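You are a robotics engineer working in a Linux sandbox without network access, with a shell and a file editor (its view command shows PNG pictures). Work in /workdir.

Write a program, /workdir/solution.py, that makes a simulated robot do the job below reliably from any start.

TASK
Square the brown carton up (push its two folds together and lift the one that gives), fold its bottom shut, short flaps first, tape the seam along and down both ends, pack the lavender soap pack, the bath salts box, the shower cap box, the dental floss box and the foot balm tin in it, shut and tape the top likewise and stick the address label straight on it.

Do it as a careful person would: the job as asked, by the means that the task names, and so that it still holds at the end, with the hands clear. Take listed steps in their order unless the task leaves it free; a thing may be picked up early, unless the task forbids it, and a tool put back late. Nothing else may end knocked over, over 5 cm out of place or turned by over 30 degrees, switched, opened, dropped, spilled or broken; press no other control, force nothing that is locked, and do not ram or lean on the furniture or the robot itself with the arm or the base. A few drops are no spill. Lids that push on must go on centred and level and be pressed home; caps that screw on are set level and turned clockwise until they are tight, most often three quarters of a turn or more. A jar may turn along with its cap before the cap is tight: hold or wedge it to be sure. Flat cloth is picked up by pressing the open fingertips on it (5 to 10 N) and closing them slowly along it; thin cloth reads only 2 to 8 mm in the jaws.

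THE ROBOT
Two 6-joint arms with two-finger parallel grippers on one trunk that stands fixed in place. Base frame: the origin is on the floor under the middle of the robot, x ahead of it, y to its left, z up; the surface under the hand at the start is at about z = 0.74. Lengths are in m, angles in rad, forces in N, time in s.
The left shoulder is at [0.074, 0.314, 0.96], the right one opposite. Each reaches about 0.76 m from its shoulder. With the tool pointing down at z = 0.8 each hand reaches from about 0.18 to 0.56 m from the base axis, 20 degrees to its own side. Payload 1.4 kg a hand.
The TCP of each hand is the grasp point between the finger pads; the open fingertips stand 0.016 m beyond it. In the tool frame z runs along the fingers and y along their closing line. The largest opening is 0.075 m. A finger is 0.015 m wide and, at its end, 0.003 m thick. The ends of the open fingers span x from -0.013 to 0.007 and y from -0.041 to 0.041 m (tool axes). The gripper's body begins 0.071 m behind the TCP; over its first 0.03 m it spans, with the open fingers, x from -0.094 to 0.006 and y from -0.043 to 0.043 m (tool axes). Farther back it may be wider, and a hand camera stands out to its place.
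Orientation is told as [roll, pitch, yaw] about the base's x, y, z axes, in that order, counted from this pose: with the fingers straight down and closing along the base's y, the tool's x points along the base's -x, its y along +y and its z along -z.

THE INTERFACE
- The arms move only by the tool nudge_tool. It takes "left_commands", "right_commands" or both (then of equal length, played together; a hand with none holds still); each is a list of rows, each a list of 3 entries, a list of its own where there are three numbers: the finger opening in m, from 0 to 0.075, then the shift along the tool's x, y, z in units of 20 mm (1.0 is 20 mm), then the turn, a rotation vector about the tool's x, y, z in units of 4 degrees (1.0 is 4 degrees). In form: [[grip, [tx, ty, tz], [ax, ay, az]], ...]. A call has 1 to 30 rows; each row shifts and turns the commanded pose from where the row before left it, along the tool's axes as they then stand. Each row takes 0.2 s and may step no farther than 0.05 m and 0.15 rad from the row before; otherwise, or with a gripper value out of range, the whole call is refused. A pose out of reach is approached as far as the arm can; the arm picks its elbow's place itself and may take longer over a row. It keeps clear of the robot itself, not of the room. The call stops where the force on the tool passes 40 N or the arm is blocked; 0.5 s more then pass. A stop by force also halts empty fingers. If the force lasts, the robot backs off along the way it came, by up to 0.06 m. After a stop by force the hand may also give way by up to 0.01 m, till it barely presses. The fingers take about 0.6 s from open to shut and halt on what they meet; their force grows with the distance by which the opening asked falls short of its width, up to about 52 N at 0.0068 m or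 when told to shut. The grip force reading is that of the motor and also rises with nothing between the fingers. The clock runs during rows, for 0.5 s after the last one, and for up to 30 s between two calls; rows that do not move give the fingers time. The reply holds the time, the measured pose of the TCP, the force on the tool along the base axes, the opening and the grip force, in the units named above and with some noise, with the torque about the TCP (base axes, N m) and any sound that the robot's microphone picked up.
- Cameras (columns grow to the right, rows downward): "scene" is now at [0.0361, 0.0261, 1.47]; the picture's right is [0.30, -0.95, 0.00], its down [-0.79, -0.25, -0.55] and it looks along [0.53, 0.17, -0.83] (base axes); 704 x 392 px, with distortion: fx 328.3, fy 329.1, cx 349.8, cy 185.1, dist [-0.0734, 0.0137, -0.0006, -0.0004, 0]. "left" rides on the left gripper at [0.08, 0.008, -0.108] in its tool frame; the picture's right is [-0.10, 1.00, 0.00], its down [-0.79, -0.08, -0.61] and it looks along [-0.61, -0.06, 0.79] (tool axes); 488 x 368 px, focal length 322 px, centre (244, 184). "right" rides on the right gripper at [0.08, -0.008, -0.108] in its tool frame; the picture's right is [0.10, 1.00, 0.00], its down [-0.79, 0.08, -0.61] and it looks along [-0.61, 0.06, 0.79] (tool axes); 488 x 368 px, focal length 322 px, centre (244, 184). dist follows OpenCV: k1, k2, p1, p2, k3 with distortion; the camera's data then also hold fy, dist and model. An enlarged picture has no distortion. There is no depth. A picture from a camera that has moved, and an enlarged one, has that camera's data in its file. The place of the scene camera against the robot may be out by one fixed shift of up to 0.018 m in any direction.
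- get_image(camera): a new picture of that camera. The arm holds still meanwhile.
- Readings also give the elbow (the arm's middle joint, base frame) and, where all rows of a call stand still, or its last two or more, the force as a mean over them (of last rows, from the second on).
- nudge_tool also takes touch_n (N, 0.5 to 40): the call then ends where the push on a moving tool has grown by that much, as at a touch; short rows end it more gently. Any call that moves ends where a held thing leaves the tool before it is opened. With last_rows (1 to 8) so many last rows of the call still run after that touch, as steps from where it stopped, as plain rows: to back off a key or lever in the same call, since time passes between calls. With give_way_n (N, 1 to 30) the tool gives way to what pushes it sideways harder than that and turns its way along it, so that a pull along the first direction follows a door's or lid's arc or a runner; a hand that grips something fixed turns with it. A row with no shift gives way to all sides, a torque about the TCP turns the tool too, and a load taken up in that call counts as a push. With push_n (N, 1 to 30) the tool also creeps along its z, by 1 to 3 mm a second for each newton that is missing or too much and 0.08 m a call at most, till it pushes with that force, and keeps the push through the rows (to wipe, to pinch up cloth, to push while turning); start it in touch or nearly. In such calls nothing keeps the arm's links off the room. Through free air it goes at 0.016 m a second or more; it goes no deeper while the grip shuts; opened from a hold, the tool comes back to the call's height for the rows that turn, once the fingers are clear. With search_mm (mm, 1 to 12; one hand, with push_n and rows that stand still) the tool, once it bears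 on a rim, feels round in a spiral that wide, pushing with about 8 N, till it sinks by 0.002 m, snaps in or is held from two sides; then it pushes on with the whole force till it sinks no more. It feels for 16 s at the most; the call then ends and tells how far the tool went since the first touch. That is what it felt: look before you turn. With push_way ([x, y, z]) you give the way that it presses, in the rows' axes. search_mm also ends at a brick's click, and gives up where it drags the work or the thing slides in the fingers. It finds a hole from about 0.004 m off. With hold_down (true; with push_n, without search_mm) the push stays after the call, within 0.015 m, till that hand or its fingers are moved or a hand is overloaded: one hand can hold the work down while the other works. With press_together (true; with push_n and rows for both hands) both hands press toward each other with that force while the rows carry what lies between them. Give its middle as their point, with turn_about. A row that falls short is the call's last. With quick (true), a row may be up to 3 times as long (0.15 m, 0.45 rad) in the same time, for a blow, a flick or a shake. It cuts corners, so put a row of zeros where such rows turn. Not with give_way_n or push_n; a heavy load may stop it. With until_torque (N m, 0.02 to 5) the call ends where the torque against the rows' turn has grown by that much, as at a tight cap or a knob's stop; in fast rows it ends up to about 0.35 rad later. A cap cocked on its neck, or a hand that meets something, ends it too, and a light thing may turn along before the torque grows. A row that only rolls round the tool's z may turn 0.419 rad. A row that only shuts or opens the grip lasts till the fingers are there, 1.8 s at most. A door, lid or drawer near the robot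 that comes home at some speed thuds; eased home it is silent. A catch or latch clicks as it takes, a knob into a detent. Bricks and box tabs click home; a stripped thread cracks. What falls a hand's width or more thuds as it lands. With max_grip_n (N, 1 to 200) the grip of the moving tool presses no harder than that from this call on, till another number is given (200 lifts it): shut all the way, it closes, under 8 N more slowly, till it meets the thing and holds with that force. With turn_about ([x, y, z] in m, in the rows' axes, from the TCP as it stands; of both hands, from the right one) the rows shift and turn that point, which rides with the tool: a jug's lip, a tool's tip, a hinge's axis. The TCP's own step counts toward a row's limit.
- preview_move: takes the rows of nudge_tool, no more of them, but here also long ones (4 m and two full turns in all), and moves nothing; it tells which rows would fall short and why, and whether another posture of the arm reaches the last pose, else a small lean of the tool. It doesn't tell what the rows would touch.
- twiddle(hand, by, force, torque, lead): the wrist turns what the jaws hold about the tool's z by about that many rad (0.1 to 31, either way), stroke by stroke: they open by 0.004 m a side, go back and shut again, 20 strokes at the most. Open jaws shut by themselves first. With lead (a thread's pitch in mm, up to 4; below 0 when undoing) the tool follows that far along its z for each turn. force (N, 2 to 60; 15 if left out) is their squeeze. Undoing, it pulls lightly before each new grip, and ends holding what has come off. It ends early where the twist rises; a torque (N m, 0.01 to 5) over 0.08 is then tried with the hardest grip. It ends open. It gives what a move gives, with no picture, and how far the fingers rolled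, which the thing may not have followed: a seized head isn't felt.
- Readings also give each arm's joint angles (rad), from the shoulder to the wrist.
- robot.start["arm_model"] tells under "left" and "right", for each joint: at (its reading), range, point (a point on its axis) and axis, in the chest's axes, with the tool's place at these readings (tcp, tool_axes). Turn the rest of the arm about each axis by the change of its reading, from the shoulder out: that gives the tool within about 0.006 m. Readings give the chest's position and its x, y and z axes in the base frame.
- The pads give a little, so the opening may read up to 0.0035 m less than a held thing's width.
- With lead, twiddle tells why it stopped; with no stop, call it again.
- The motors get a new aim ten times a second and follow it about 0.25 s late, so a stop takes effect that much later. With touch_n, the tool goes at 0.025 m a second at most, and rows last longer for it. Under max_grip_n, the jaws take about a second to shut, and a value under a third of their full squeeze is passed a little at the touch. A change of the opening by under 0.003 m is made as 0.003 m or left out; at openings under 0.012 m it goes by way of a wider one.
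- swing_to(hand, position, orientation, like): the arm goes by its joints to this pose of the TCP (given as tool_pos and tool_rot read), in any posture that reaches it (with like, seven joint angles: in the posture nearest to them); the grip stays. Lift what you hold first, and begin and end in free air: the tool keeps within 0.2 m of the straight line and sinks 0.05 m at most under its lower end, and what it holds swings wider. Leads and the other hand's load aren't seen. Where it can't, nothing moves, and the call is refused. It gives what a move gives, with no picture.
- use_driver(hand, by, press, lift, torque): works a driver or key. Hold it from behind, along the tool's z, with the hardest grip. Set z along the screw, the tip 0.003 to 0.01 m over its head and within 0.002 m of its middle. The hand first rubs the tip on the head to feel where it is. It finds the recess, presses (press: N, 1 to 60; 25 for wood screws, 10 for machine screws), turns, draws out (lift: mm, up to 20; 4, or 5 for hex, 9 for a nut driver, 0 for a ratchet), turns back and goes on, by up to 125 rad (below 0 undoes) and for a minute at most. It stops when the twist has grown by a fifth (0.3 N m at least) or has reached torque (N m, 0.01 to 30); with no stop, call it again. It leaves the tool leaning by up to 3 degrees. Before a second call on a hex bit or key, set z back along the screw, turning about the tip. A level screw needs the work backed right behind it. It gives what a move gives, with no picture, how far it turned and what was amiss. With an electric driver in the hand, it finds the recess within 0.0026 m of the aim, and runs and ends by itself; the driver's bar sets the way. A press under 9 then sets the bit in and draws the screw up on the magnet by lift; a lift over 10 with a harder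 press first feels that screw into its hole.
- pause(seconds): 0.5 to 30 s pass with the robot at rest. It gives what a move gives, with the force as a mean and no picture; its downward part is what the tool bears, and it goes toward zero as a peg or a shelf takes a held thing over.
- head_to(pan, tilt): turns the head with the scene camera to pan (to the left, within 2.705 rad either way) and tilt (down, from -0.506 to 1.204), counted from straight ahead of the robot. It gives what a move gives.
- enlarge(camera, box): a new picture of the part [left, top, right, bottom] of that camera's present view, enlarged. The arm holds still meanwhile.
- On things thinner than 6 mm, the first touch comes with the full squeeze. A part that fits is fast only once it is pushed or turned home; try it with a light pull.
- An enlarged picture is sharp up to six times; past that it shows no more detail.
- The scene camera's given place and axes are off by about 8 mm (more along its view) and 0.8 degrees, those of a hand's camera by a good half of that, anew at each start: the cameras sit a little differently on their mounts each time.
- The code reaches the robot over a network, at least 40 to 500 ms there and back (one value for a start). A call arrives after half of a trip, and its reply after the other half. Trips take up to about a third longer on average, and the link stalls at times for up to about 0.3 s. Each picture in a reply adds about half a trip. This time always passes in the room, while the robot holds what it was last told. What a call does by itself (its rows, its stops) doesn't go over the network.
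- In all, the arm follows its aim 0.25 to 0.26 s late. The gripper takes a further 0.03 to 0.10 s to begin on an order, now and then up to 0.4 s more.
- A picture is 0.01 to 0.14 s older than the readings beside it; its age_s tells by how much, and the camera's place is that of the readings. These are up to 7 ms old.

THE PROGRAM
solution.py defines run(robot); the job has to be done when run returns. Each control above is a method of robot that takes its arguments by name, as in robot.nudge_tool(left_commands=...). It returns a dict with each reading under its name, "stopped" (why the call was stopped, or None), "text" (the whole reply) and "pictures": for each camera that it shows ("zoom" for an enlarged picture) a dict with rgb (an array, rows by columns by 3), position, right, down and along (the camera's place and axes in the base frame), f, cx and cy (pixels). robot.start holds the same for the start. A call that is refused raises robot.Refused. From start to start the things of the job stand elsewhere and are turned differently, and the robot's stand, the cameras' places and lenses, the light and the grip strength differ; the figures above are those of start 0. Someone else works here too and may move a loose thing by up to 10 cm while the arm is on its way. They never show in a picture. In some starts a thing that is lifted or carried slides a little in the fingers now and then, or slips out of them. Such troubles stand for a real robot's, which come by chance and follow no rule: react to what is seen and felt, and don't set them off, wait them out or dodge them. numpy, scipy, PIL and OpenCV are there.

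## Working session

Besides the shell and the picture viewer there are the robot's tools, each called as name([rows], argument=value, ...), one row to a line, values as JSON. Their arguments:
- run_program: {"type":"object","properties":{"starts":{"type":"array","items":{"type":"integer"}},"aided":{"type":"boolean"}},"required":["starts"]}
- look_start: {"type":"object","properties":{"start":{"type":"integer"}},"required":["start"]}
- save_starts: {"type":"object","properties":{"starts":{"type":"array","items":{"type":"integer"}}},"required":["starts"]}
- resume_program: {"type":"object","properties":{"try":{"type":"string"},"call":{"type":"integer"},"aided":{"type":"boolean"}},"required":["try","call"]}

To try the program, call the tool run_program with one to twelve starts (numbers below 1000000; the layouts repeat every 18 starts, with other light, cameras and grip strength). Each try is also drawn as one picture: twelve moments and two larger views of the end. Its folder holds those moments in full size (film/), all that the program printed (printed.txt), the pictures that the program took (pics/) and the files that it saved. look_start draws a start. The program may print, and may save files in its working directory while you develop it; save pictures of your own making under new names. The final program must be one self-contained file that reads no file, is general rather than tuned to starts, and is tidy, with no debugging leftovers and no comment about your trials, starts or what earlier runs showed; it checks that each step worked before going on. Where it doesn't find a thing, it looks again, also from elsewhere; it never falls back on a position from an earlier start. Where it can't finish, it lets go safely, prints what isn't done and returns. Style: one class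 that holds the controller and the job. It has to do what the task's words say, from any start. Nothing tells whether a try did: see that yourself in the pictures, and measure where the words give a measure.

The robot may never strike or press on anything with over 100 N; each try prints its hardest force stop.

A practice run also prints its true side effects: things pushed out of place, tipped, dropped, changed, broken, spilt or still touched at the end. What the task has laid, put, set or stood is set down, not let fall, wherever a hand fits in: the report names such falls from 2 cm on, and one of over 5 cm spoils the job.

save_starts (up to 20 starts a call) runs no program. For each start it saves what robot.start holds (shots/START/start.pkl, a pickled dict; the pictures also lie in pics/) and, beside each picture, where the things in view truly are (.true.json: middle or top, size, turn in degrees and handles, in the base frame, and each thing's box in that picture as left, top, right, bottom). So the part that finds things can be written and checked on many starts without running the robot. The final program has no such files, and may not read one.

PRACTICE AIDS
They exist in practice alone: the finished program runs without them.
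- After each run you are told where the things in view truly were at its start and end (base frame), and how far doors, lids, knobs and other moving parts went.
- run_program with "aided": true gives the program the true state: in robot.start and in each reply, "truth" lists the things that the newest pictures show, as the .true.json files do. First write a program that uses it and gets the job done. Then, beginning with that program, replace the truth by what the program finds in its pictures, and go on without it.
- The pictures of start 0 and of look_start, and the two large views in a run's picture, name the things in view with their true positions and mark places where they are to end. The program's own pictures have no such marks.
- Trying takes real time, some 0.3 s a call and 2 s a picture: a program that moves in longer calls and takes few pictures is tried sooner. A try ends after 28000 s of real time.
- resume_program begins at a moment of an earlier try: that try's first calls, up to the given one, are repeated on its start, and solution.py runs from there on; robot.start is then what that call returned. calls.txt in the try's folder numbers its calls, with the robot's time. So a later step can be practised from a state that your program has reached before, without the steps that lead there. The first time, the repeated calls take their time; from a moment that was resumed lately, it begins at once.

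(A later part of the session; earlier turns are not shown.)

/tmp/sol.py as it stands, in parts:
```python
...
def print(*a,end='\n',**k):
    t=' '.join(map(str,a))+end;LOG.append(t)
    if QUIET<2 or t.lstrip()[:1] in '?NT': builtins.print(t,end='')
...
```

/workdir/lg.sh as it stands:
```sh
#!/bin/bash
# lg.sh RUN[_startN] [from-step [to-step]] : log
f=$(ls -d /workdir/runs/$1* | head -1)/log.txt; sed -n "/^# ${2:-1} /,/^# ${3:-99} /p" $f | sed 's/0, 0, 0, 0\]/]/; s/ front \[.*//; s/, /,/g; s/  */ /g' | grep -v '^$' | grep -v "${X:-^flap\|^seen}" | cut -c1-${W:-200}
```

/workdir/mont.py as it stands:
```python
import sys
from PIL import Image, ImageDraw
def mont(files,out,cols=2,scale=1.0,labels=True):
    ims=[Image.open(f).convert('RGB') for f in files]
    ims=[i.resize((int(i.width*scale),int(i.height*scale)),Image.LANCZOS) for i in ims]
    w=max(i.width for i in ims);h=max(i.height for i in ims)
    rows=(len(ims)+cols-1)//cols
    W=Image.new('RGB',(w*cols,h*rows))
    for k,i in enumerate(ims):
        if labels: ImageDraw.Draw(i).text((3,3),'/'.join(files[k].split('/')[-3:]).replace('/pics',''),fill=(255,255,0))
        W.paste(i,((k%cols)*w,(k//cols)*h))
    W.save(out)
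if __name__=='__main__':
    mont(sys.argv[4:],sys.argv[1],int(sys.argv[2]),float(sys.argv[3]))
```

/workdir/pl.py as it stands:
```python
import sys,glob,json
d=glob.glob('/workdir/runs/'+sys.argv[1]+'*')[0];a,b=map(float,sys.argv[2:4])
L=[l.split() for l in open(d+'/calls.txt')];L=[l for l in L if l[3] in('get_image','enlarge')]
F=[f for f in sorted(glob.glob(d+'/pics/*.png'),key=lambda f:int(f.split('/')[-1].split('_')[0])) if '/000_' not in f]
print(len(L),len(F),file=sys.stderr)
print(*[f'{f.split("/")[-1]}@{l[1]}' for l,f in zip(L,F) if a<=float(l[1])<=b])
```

```bash
cd /workdir; grep -h "!open" runs/110_*/log.txt runs/102_*/log.txt | sed 's/!open //; s/ //g' | tr '\n' ' '; echo; W=1300 X='^seen\|^!ripple\|^!here\|^!there' ./lg.sh 110_start53 6 7 | sed -n '5,22p'; python3 pl.py 110_start41 1130 1260 | head -20
```

```text
[(17987,10),(1765,0)] [(12322,3),(18243,8)] [(16407,12),(135,0)] [(18421,6),(17315,0)] [(19477,0),(14865,0)] [(18609,0),(15888,0)] [(21044,5),(1632,0)] [(12039,0),(19292,12)] [(15551,7),(2205,0)] [(21163,12),(5122,1)] [(18317,7),(8627,0)] [(5209,0),(17118,14)] [(16584,5),(11852,0)] [(15679,1),(16952,0)] [(15080,8),(8497,0)] [(6292,0),(16976,15)] [(5076,0),(15058,18)] [(13984,16),(7156,0)] [(4471,0),(15714,4)] [(18077,0),(4940,0)] [(15742,9),(10012,0)] [(17024,0),(16698,0)] [(14917,3),(6605,0)] [(8511,0),(18365,11)] [(18938,4),(6567,0)] [(10531,0),(17456,3)] [(21045,2),(7857,0)] [(17392,0),(19378,0)] [(16458,4),(10852,0)] [(8193,0),(17021,16)] [(18697,7),(16659,0)] [(4811,1),(15340,10)] [(17427,17),(5794,2)] [(16230,6),(18284,0)] [(16951,0),(16613,0)] [(16465,0),(8639,0)] [(10692,0),(15372,10)] [(19649,0),(14150,0)] [(17807,6),(13491,0)] [(12968,1),(17899,5)] [(16874,5),(1492,0)] 
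!survey [396,-252,866] [129,88] [42,92,41,95,] [98]
!survey [396,-252,866] [129,88] [43,92,40,95,] [98]
!canturn [6]
found gun r [436,-593,-131] [1,-5,-1] 29
!glance left [1,-4,-1] [-3,0,0,0] [18,93]
!survey [397,-250,866] [129,88] [90,90,90,96,] [101]
shut l[92,2,48]F[1,0,19]w34.5 r[-267,154,-45]F[0,1,-1]w21.9 C[455,-200,866]y130t90 LBF=95.2 
!open [(15742,9),(10012,0)]
[ 139 0 -51 t 2 2 4 ][ 129 -1 -51 t 2 2 5 ][ 128 0 -50 t 2 2 5 ][ 126 -1 -51 t 1 3 5 ][ 125 0 -51 t 1 3 6 rip][ 124 -1 -51 t 1 3 6 ][ 124 -2 -43 t 0 3 7 ][ 123 -1 -35 t 0 4 8 rip][ 124 -1 -29 t 0 5 8 ][ 125 0 -19 t 0 6 10 rip][ 125 1 -14 t 0 5 9 ][ 125 2 -10 t 0 5 8 ][ 124 0 -9 t 0 4 7 ][ 124 0 -5 t 0 4 7 ][ 120 0 3 t 0 4 8 rip][ 119 0 6 t 0 4 8 ][ 91 3 10 t 0 4 8 ][ 87 0 10 t 28 2 0 ][ 87 0 9 t 29 2 0 rip][ 86 0 9 t 27 2 0 ][ 86 0 9 t 22 3 0 ][ 83 0 9 t 16 3 0 ][ 70 0 9 t 8 3 0 rip][ 54 1 9 t 1 2 0 ]hold l[75,-54,51]F[-1,0,13]w39.9 r[-70,-26,241]F[-1,-1,5]w21.9 C[454,-201,866]y130t90 LBF=95.2 
[ 36 0 9 t -2 1 0 ][ 22 0 9 t -2 1 0 ][ 13 -1 9 t -1 2 0 ][ 1 -1 9 t -1 2 0 ][ -11 -1 10 t -1 2 0 ][ -22 -1 9 t 0 3 0 ][ -34 -1 10 t -1 3 0 ][ -43 0 9 t 0 4 0 snap][ -55 -1 9 t -2 4 0 ][ -66 -2 9 t -3 4 0 ][ -79 -2 8 t -4 5 0 ][ -83 -1 8 t -4 6 0 ][ -85 -3 8 t -6 7 0 ][ -88 -4 9 t -8 9 0 ][ -92 -6 8 t -12 12 0 ][ -97 -5 8 t -16 15 0 ][ -104 -3 9 t -19 18 0 ]!cmdgap [72,214,7] roll 2176
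[ -131 14 -1 t -20 20 0 ]!cmdgap [84,214,0] roll 2176
[ -137 11 -3 t -20 13 0 ]!cmdgap [94,214,-5] roll 2176
[ -131 -1 -5 t -20 7 0 ]!cmdgap [90,214,-6] roll 2176
[ -134 1 -9 t -20 7 0 ]!cmdgap [90,214,-8] roll 2176
[ -136 1 -11 t -20 7 0 ]!cmdgap [96,214,-1] roll 2176
[ -125 -2 -8 t -9 6 11 ]!cmdgap [98,214,3] roll 2176
[ -124 0 -14 t -7 7 7 ]!cmdgap [99,214,5] roll 2176
[ -123 2 -20 t -5 7 4 ]!cmdgap [101,214,7] roll 2176
598_left.png@1136.1 601_zoom.png@1141.6 602_left.png@1141.8127 127
```

```bash
cd /workdir; W=900 X='^seen\|^!ripple\|^!here\|^!there\|cmdgap' ./lg.sh 110_start53 6 7 | sed -n '15,22p' | cut -c1-300; grep -n "^# [67]" runs/110_start53/log.txt; grep -n "snap" runs/110_start53/calls.txt | head -3; python3 pl.py 110_start53 560 680 | head -20
```

```text
!survey [394,-253,866] [129,87] [90,90,90,96,] [90]
!survey [394,-253,866] [129,87] [90,90,90,96,] [91]
!taped [10,10,10,10,10,10,10,10,10,10,10,10,10,10,10,10,21,24,24,24,24]
? step 6 the tape does not cover the seam tape:2247
!survey [394,-253,866] [129,87] [90,90,90,96,] [90]
!survey [394,-253,866] [129,87] [90,90,90,96,] [90]
!canturn [6]
found gun r [430,-593,-131] [1,-5,-1] 26
181:# 6 taping the bottom t=614 cpu=95
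252:# 7 turning the carton over t=969 cpu=154
289_right.png@561.9 298_zoom.png@579.0 300_left.png@586.4 311_zoom.png@612.7 315_left.png@642.6 324_zoom.png@660.2164 164
```

```bash
cd /workdir; python3 pl.py 110_start53 670 970; echo; python3 pl.py 110_start41 1140 1400; ls runs/110_start53/pics | tail -8; ls runs/110_start53
```

```text
327_right.png@684.0 332_left.png@694.5 335_zoom.png@700.2 336_left.png@700.6 419_zoom.png@819.4 420_zoom.png@820.1 421_zoom.png@820.2 424_zoom.png@823.3 426_right.png@837.4 432_left.png@848.3 435_zoom.png@853.9 515_zoom.png@967.5 516_zoom.png@968.2

601_zoom.png@1141.6 602_left.png@1141.8 686_zoom.png@1263.2 687_zoom.png@1263.9 690_zoom.png@1266.5 692_right.png@1274.1 697_left.png@1284.1 700_zoom.png@1289.4 701_left.png@1289.7
938_zoom.json
938_zoom.png
953_zoom.json
953_zoom.png
956_right.json
956_right.png
968_zoom.json
968_zoom.png
calls.txt
film
film.png
log.txt
pics
printed.txt
s1.pkl
s10.pkl
s11.pkl
s12.pkl
s13.pkl
s14.pkl
s15.pkl
s16.pkl
s17.pkl
s18.pkl
s19.pkl
s2.pkl
s3.pkl
s4.pkl
s5.pkl
s6.pkl
s7.pkl
s8.pkl
s9.pkl
solution.py164 164
127 127
```

```bash
cd /workdir; A=runs/110_start53/pics; B=runs/110_start41/pics; python3 mont.py v/a.png 3 0.8 $A/420_zoom.png $A/516_zoom.png $B/601_zoom.png $B/602_left.png $B/687_zoom.png $(ls $B/*_zoom.png | awk -F/ '{split($4,a,"_"); if (a[1]>770) print}' | head -1)
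```

```text
(no output)
```

View /workdir/v/a.png

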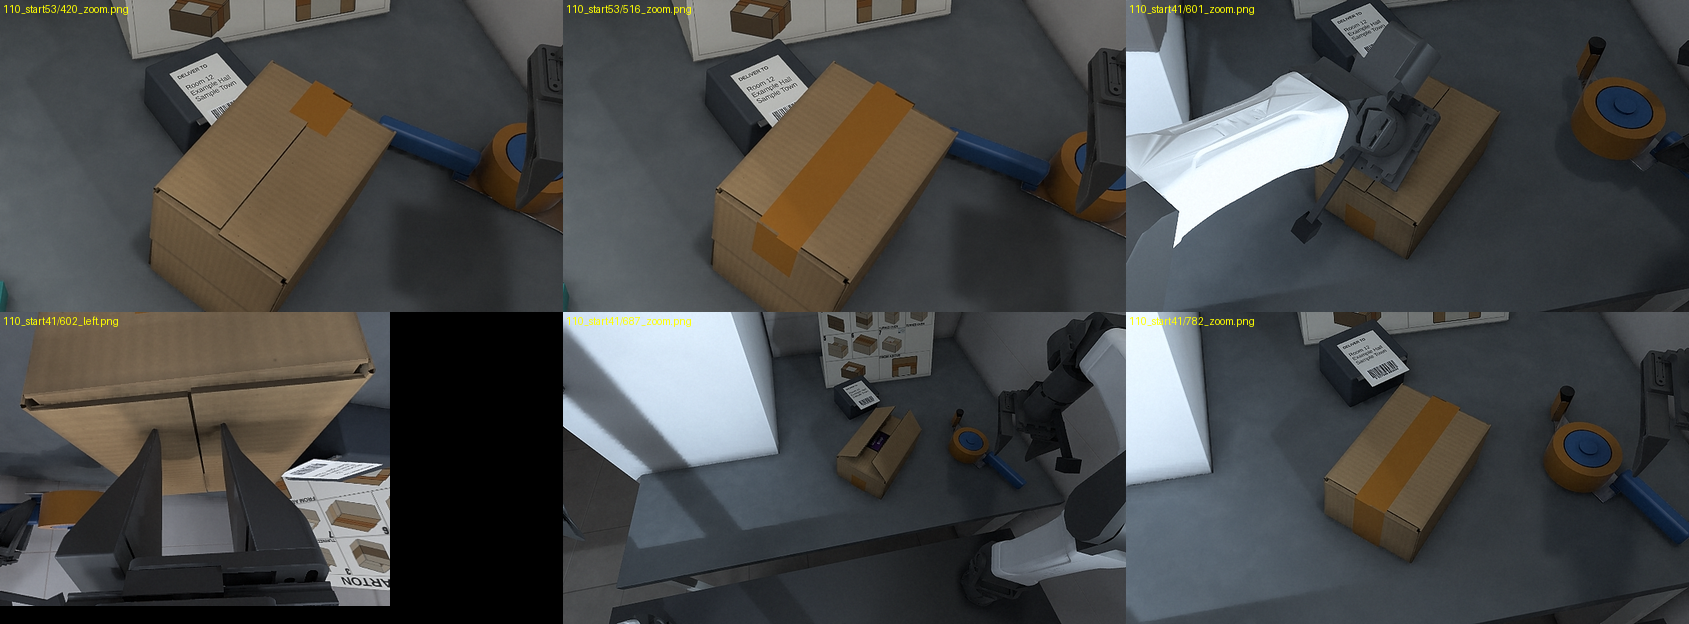

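```bash
cd /workdir; cat > /tmp/rip.py <<'E'
import re,glob,sys
for f in sorted(glob.glob('/workdir/runs/%s_*/log.txt'%sys.argv[1])):
    t=open(f).read()
    for m in re.finditer(r'found gun[^\n]*\n(?:(?!found gun|# \d).*\n)*?.*!open.*\n((?:.*\n)*?)(?:cut |\? step)',t):
        R=re.findall(r'\[ (-?\d+) (-?\d+) (-?\d+) t (-?\d+) (-?\d+) (-?\d+) ([^\]]*)\]',m.group(1));R=[(list(map(int,r[:6])),r[6]) for r in R]
        top=[r for r,_ in R if abs(r[0])<95]
        if not top: continue
        zs=[r[2] for r in top];i=next(k for k,(r,_) in enumerate(R) if r[0]<110)
        s=''.join('S' if 'snap' in h else 'r' if 'rip' in h else '.' for _,h in R);j=next((k for k,(r,_) in enumerate(R) if r[0]<-115),len(R))
        print(f.split('/')[3][9:],m.group(0).split('\n')[0][10:].replace(', ',','),'wall',R[6][0][0],'land',R[i][0][0],'z',min(zs),max(zs),'ty',max(abs(r[4]) for r,_ in R),s[:i],s[i:j],s[j:],R[-3][0][:3])
E
python3 /tmp/rip.py 110; for s in 2 14; do grep -n "^# [67]" runs/110_start$s/log.txt; done
```

```text
15 r [439,-358,-68] [19,9,2] 27 wall 124 land 99 z 6 9 ty 9 ....r..r.r..... ..r...rrr.rr.r.rr.r.r..... ......rr.r....S...... [-127, 0, -58]
2 r [343,-358,35] [-9,2,0] 27 wall 125 land 95 z 12 15 ty 17 ......rr.......... .S....rrr.rr.rr.r.r.r..... ....rr.r..S...... [-123, 8, -55]
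36 r [449,-474,-118] [-10,-5,0] 33 wall 125 land 95 z 5 10 ty 13 ....r.r.r....r... .r....rrrr.r.rr.rr..r.... ....rrr...S...... [-126, -3, -64]
36 r [448,-472,-118] [-10,-5,0] 34 wall 123 land 97 z 9 11 ty 8 ....r..r....... .r....rr.rr.rr.rr.r...... r...r.rrS..S...... [-125, 1, -57]
37 r [392,-645,-131] [-4,-3,-1] 30 wall 125 land 100 z 1 8 ty 11 ....r..r.r.... r.r....rr.r..r.r..r.rr...... .....r..r....S...... [-123, -2, -66]
41 r [392,-524,21] [-29,-8,-2] 24 wall 127 land 95 z 7 19 ty 40 ....r..r.r...... r.r...rrrr.r.r.r.rr..r.... ....r.r.r...S..................................................................... [-146, 0, -61]
53 r [436,-593,-131] [1,-5,-1] 29 wall 124 land 91 z 8 10 ty 20 ....r..r.r....r. ..r...r........S......... ...................... [-142, 0, -62]
9 r [356,-513,-131] [-28,-9,-2] 22 wall 124 land 103 z 7 9 ty 8 ....r..r.r.... rr.....rrr.rr.r.rr.r.r.... .....r.rr...S...... [-122, -1, -59]
9 r [349,-514,-131] [-27,-9,-2] 23 wall 121 land 98 z 8 11 ty 6 ....r..r.r..... ..r....rrr.rr.r.rr.r..r... ....r.r.rS..S...... [-123, -1, -59]
116:# 6 taping the bottom t=385 cpu=39
147:# 7 turning the carton over t=583 cpu=74
124:# 6 taping the bottom t=391 cpu=53
155:# 7 turning the carton over t=570 cpu=82
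```

```bash
cd /workdir; cat > rip.py <<'E'
import re,glob,sys
for f in sorted(glob.glob('/workdir/runs/%s_*/log.txt'%sys.argv[1])):
    t=open(f).read()
    for part in t.split('\nshut l')[1:]:
        part=re.split(r'\n# \d|\n\? step',part)[0]
        R=re.findall(r'\[ (-?\d+) (-?\d+) (-?\d+) t (-?\d+) (-?\d+) (-?\d+) ([^\]]*)\]',part);R=[(list(map(int,r[:6])),r[6]) for r in R]
        top=[r for r,_ in R if abs(r[0])<95]
        if not top: continue
        zs=[r[2] for r in top];i=next(k for k,(r,_) in enumerate(R) if r[0]<110)
        s=''.join('S' if 'snap' in h else 'r' if 'rip' in h else '.' for _,h in R);j=next((k for k,(r,_) in enumerate(R) if r[0]<-115),len(R))
        h=re.findall(r'!here \[\s*(\S+)\s+(\S+)\s+(\S+)\s+(\S+)\s+(\S+)',t[:t.index(part)])[-1]
        print(f.split('/')[3][9:].rjust(2),*[round(float(x)*(1000 if k==2 else 1)) for k,x in enumerate(h)],'wall',R[6][0][0],'land',*R[i-1][0][:3:2],'>',*R[i][0][:3:2],'z',min(zs),max(zs),'ty',max(abs(r[4]) for r,_ in R),s[:i],s[i:j],s[j:-5],R[-6][0][2])
E
python3 rip.py 110; python3 rip.py 102
```

```text
14 90 68 50 86 27 wall 121 land 115 5 > 88 10 z 5 10 ty 6 ....r..r.r...... ..S....rr.r.rr.rr.r....... .....r.r.r..S. -57
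14 92 89 50 88 34 wall 122 land 114 6 > 88 10 z 5 10 ty 9 ....r..r.r...... ..r...rrrr.rr.r.rr....... ......r.r.rSS -60
15 94 95 50 90 37 wall 124 land 120 3 > 99 10 z 6 9 ty 9 ....r..r.r..... ..r...rrr.rr.r.rr.r.r..... ......rr.r....S. -57
15 93 93 47 90 37 wall 124 land 116 7 > 94 12 z 7 12 ty 8 ....r..r.r...... .r....rrr.rr.r.rr.r...... .....rrrS..S. -56
 2 90 90 48 89 37 wall 125 land 121 11 > 95 16 z 12 15 ty 17 ......rr.......... .S....rrr.rr.rr.r.r.r..... ....rr.r..S. -62
 2 85 87 48 81 36 wall 125 land 118 8 > 94 13 z 10 13 ty 13 ....r..r.......r .r....rr.rr.rr.rr.r..r... ....rrrS.rS. -58
36 91 88 35 87 34 wall 125 land 118 5 > 95 8 z 5 10 ty 13 ....r.r.r....r... .r....rrrr.r.rr.rr..r.... ....rrr...S. -55
36 91 93 50 87 36 wall 123 land 117 5 > 97 11 z 9 11 ty 8 ....r..r....... .r....rr.rr.rr.rr.r...... r...r.rrS..S. -58
37 92 89 9 90 26 wall 125 land 124 0 > 100 8 z 1 8 ty 11 ....r..r.r.... r.r....rr.r..r.r..r.rr...... .....r..r....S. -57
37 95 96 47 85 29 wall 125 land 118 5 > 90 9 z 8 10 ty 7 ....r.r..r..... ..r...rrrr.r.r.rr.r...... ....r.r.rS..S. -58
39 92 88 46 90 36 wall 125 land 118 10 > 92 12 z 10 12 ty 8 ....r..r..r...... .r....rrrr.r.rr.r.r.r.... ....rrr...S. -57
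39 89 79 50 86 33 wall 124 land 119 6 > 97 12 z 9 11 ty 8 ....r..r....... .rr....rrrr.rr.r.rr...... .....rr.rS..S. -57
40 93 96 45 90 33 wall 125 land 123 2 > 97 11 z 10 14 ty 10 ....r..r.r...... ..r...r.rrr.rr.r.rr..r..... ....rr.r....S. -58
40 91 84 49 84 28 wall 125 land 113 12 > 93 12 z 11 15 ty 9 ....r..r........ .r....r.rrr.rr.rr.r..r... ....r.rS.S. -58
41 87 89 12 85 23 wall 127 land 120 7 > 95 9 z 7 13 ty 11 ....r..r.r...... r.r...rrrr.r.r.r.rr..r.... ....r.r.r...S. -57
41 87 72 48 74 25 wall 124 land 113 18 > 93 19 z 16 19 ty 40 .................. ......................... ............... -45
41 93 92 14 88 27 wall 124 land 119 7 > 91 11 z 8 14 ty 9 ....r..r.r..... ..r...rrr.rr.r.r.r.r.r.... ....rr.rSrrS. -56
43 91 89 -8 88 36 wall 126 land 122 5 > 91 10 z 8 12 ty 11 ....r..r.r......r r....r.rrrr.rr..r.r..r..... ....rrr..S. -60
43 91 81 50 81 38 wall 126 land 118 8 > 93 10 z 9 11 ty 6 ....r..r..r..... ..r...rrr.rr.r.rr.r..r... .....r.rrS.S. -56
53 91 88 47 86 37 wall 124 land 119 6 > 91 10 z 8 10 ty 20 ....r..r.r....r. ..r...r........S......... ................. -48
53 91 89 31 87 35 wall 124 land 119 5 > 88 8 z 7 9 ty 8 ....r..r....... ..S...rrrr.rr.r.rr.r..... .......rrr..S. -57
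53 90 84 43 86 38 wall 123 land 117 8 > 93 13 z 10 13 ty 11 ....S..r........ ..r...rrrr.r.r.rr.r..r... .....rrrS..S. -56
 9 92 81 50 78 37 wall 124 land 125 -2 > 103 8 z 7 9 ty 8 ....r..r.r.... rr.....rrr.rr.r.rr.r.r.... .....r.rr...S. -59
 9 93 76 20 83 25 wall 121 land 116 4 > 98 9 z 8 11 ty 6 ....r..r.r..... ..r....rrr.rr.r.rr.r..r... ....r.r.rS..S. -57
10 94 94 49 86 32 wall 126 land 122 4 > 91 11 z 8 11 ty 9 ....r..r..r..... .r....rrrr.rr.r.rr..r.... .....rrr...S. -56
10 93 90 46 88 35 wall 124 land 118 6 > 96 11 z 8 10 ty 12 ....r..r....... .r....rrr.rr.r.rr.r.r.... ....rrrS..S. -57
11 94 92 50 87 32 wall 123 land 114 12 > 86 12 z 7 12 ty 7 ....r.r.......... r....r.rrrr.rr.r.r.r.... .....rr.r..S. -57
11 92 86 45 89 30 wall 122 land 116 7 > 90 11 z 7 11 ty 8 ....r..r.r...... .r.....rr.rr.r.rr.r...... r....rrrS..S. -56
12 92 86 49 86 36 wall 125 land 119 9 > 91 12 z 10 12 ty 14 ....r..r.......r. ..r...r.r.rr.rr.r.r.r..... ....rrr...S. -59
12 88 87 38 88 36 wall 125 land 117 10 > 94 12 z 10 12 ty 8 ....r..r........ ..r...rr.rr.rr.r.rr..r... .....rrrS.S. -57
13 89 76 50 79 25 wall 121 land 114 19 > 86 23 z 9 23 ty 7 .......rr.......... .S.....rrr.r.rr.rr........ ..r...r.rr...S. -56
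13 92 91 19 85 33 wall 121 land 114 13 > 95 18 z 9 18 ty 8 ....r.S.r........ .r.....rrr.rr.r.r.r.r..r... ....r..rrS.S. -58
15 92 93 38 87 36 wall 123 land 120 4 > 95 11 z 6 10 ty 8 ....r..r........ ..r...rrr.rr.rr.rr..r..... .....rr.r....S. -56
16 91 88 49 87 24 wall 126 land 121 10 > 97 14 z 11 16 ty 10 ......rr......... .S....rrrr.r.rr.r.r.r..... ....r.r....S. -59
16 92 81 50 80 30 wall 126 land 119 14 > 87 15 z 13 18 ty 11 ....r.Sr........ r.....rrrr.rr.rr.r..r... ....r.rSrS. -59
17 90 87 47 85 37 wall 126 land 121 9 > 94 15 z 11 15 ty 14 ....r...r........ rr....rrrr.r.r.r.r.r...... ....rrr..S. -56
17 87 89 50 88 38 wall 125 land 119 3 > 103 8 z 7 9 ty 8 ....r..r..r.... .r...rr.rr.r.rr.r.rr...... ......rrrS..S. -58
 2 92 93 47 90 37 wall 126 land 117 13 > 93 13 z 11 13 ty 13 ....r..r.r......r r.....rrrr.rr.r.r.r.r.... .....r.r..S. -59
 8 91 79 48 82 36 wall 125 land 120 10 > 91 15 z 11 15 ty 11 ......rr.r......... ..r...r.r.rr.r.rr.r....... .....rrr...S. -57
 8 100 90 36 89 33 wall 124 land 118 11 > 95 17 z 12 16 ty 8 ....r.S.r........ r.r....rrrr.rr.r.rr....... ....r.rS.S. -58
 9 92 88 46 86 35 wall 123 land 116 9 > 92 10 z 8 11 ty 40 ....r..r.r...... .r....rrr.rr.r.rr.r.........................  11
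 9 92 87 -2 89 35 wall 123 land 118 7 > 93 10 z 8 12 ty 40 ....r..r........ .r....rrrr.rr..r.rr..........................  12
```

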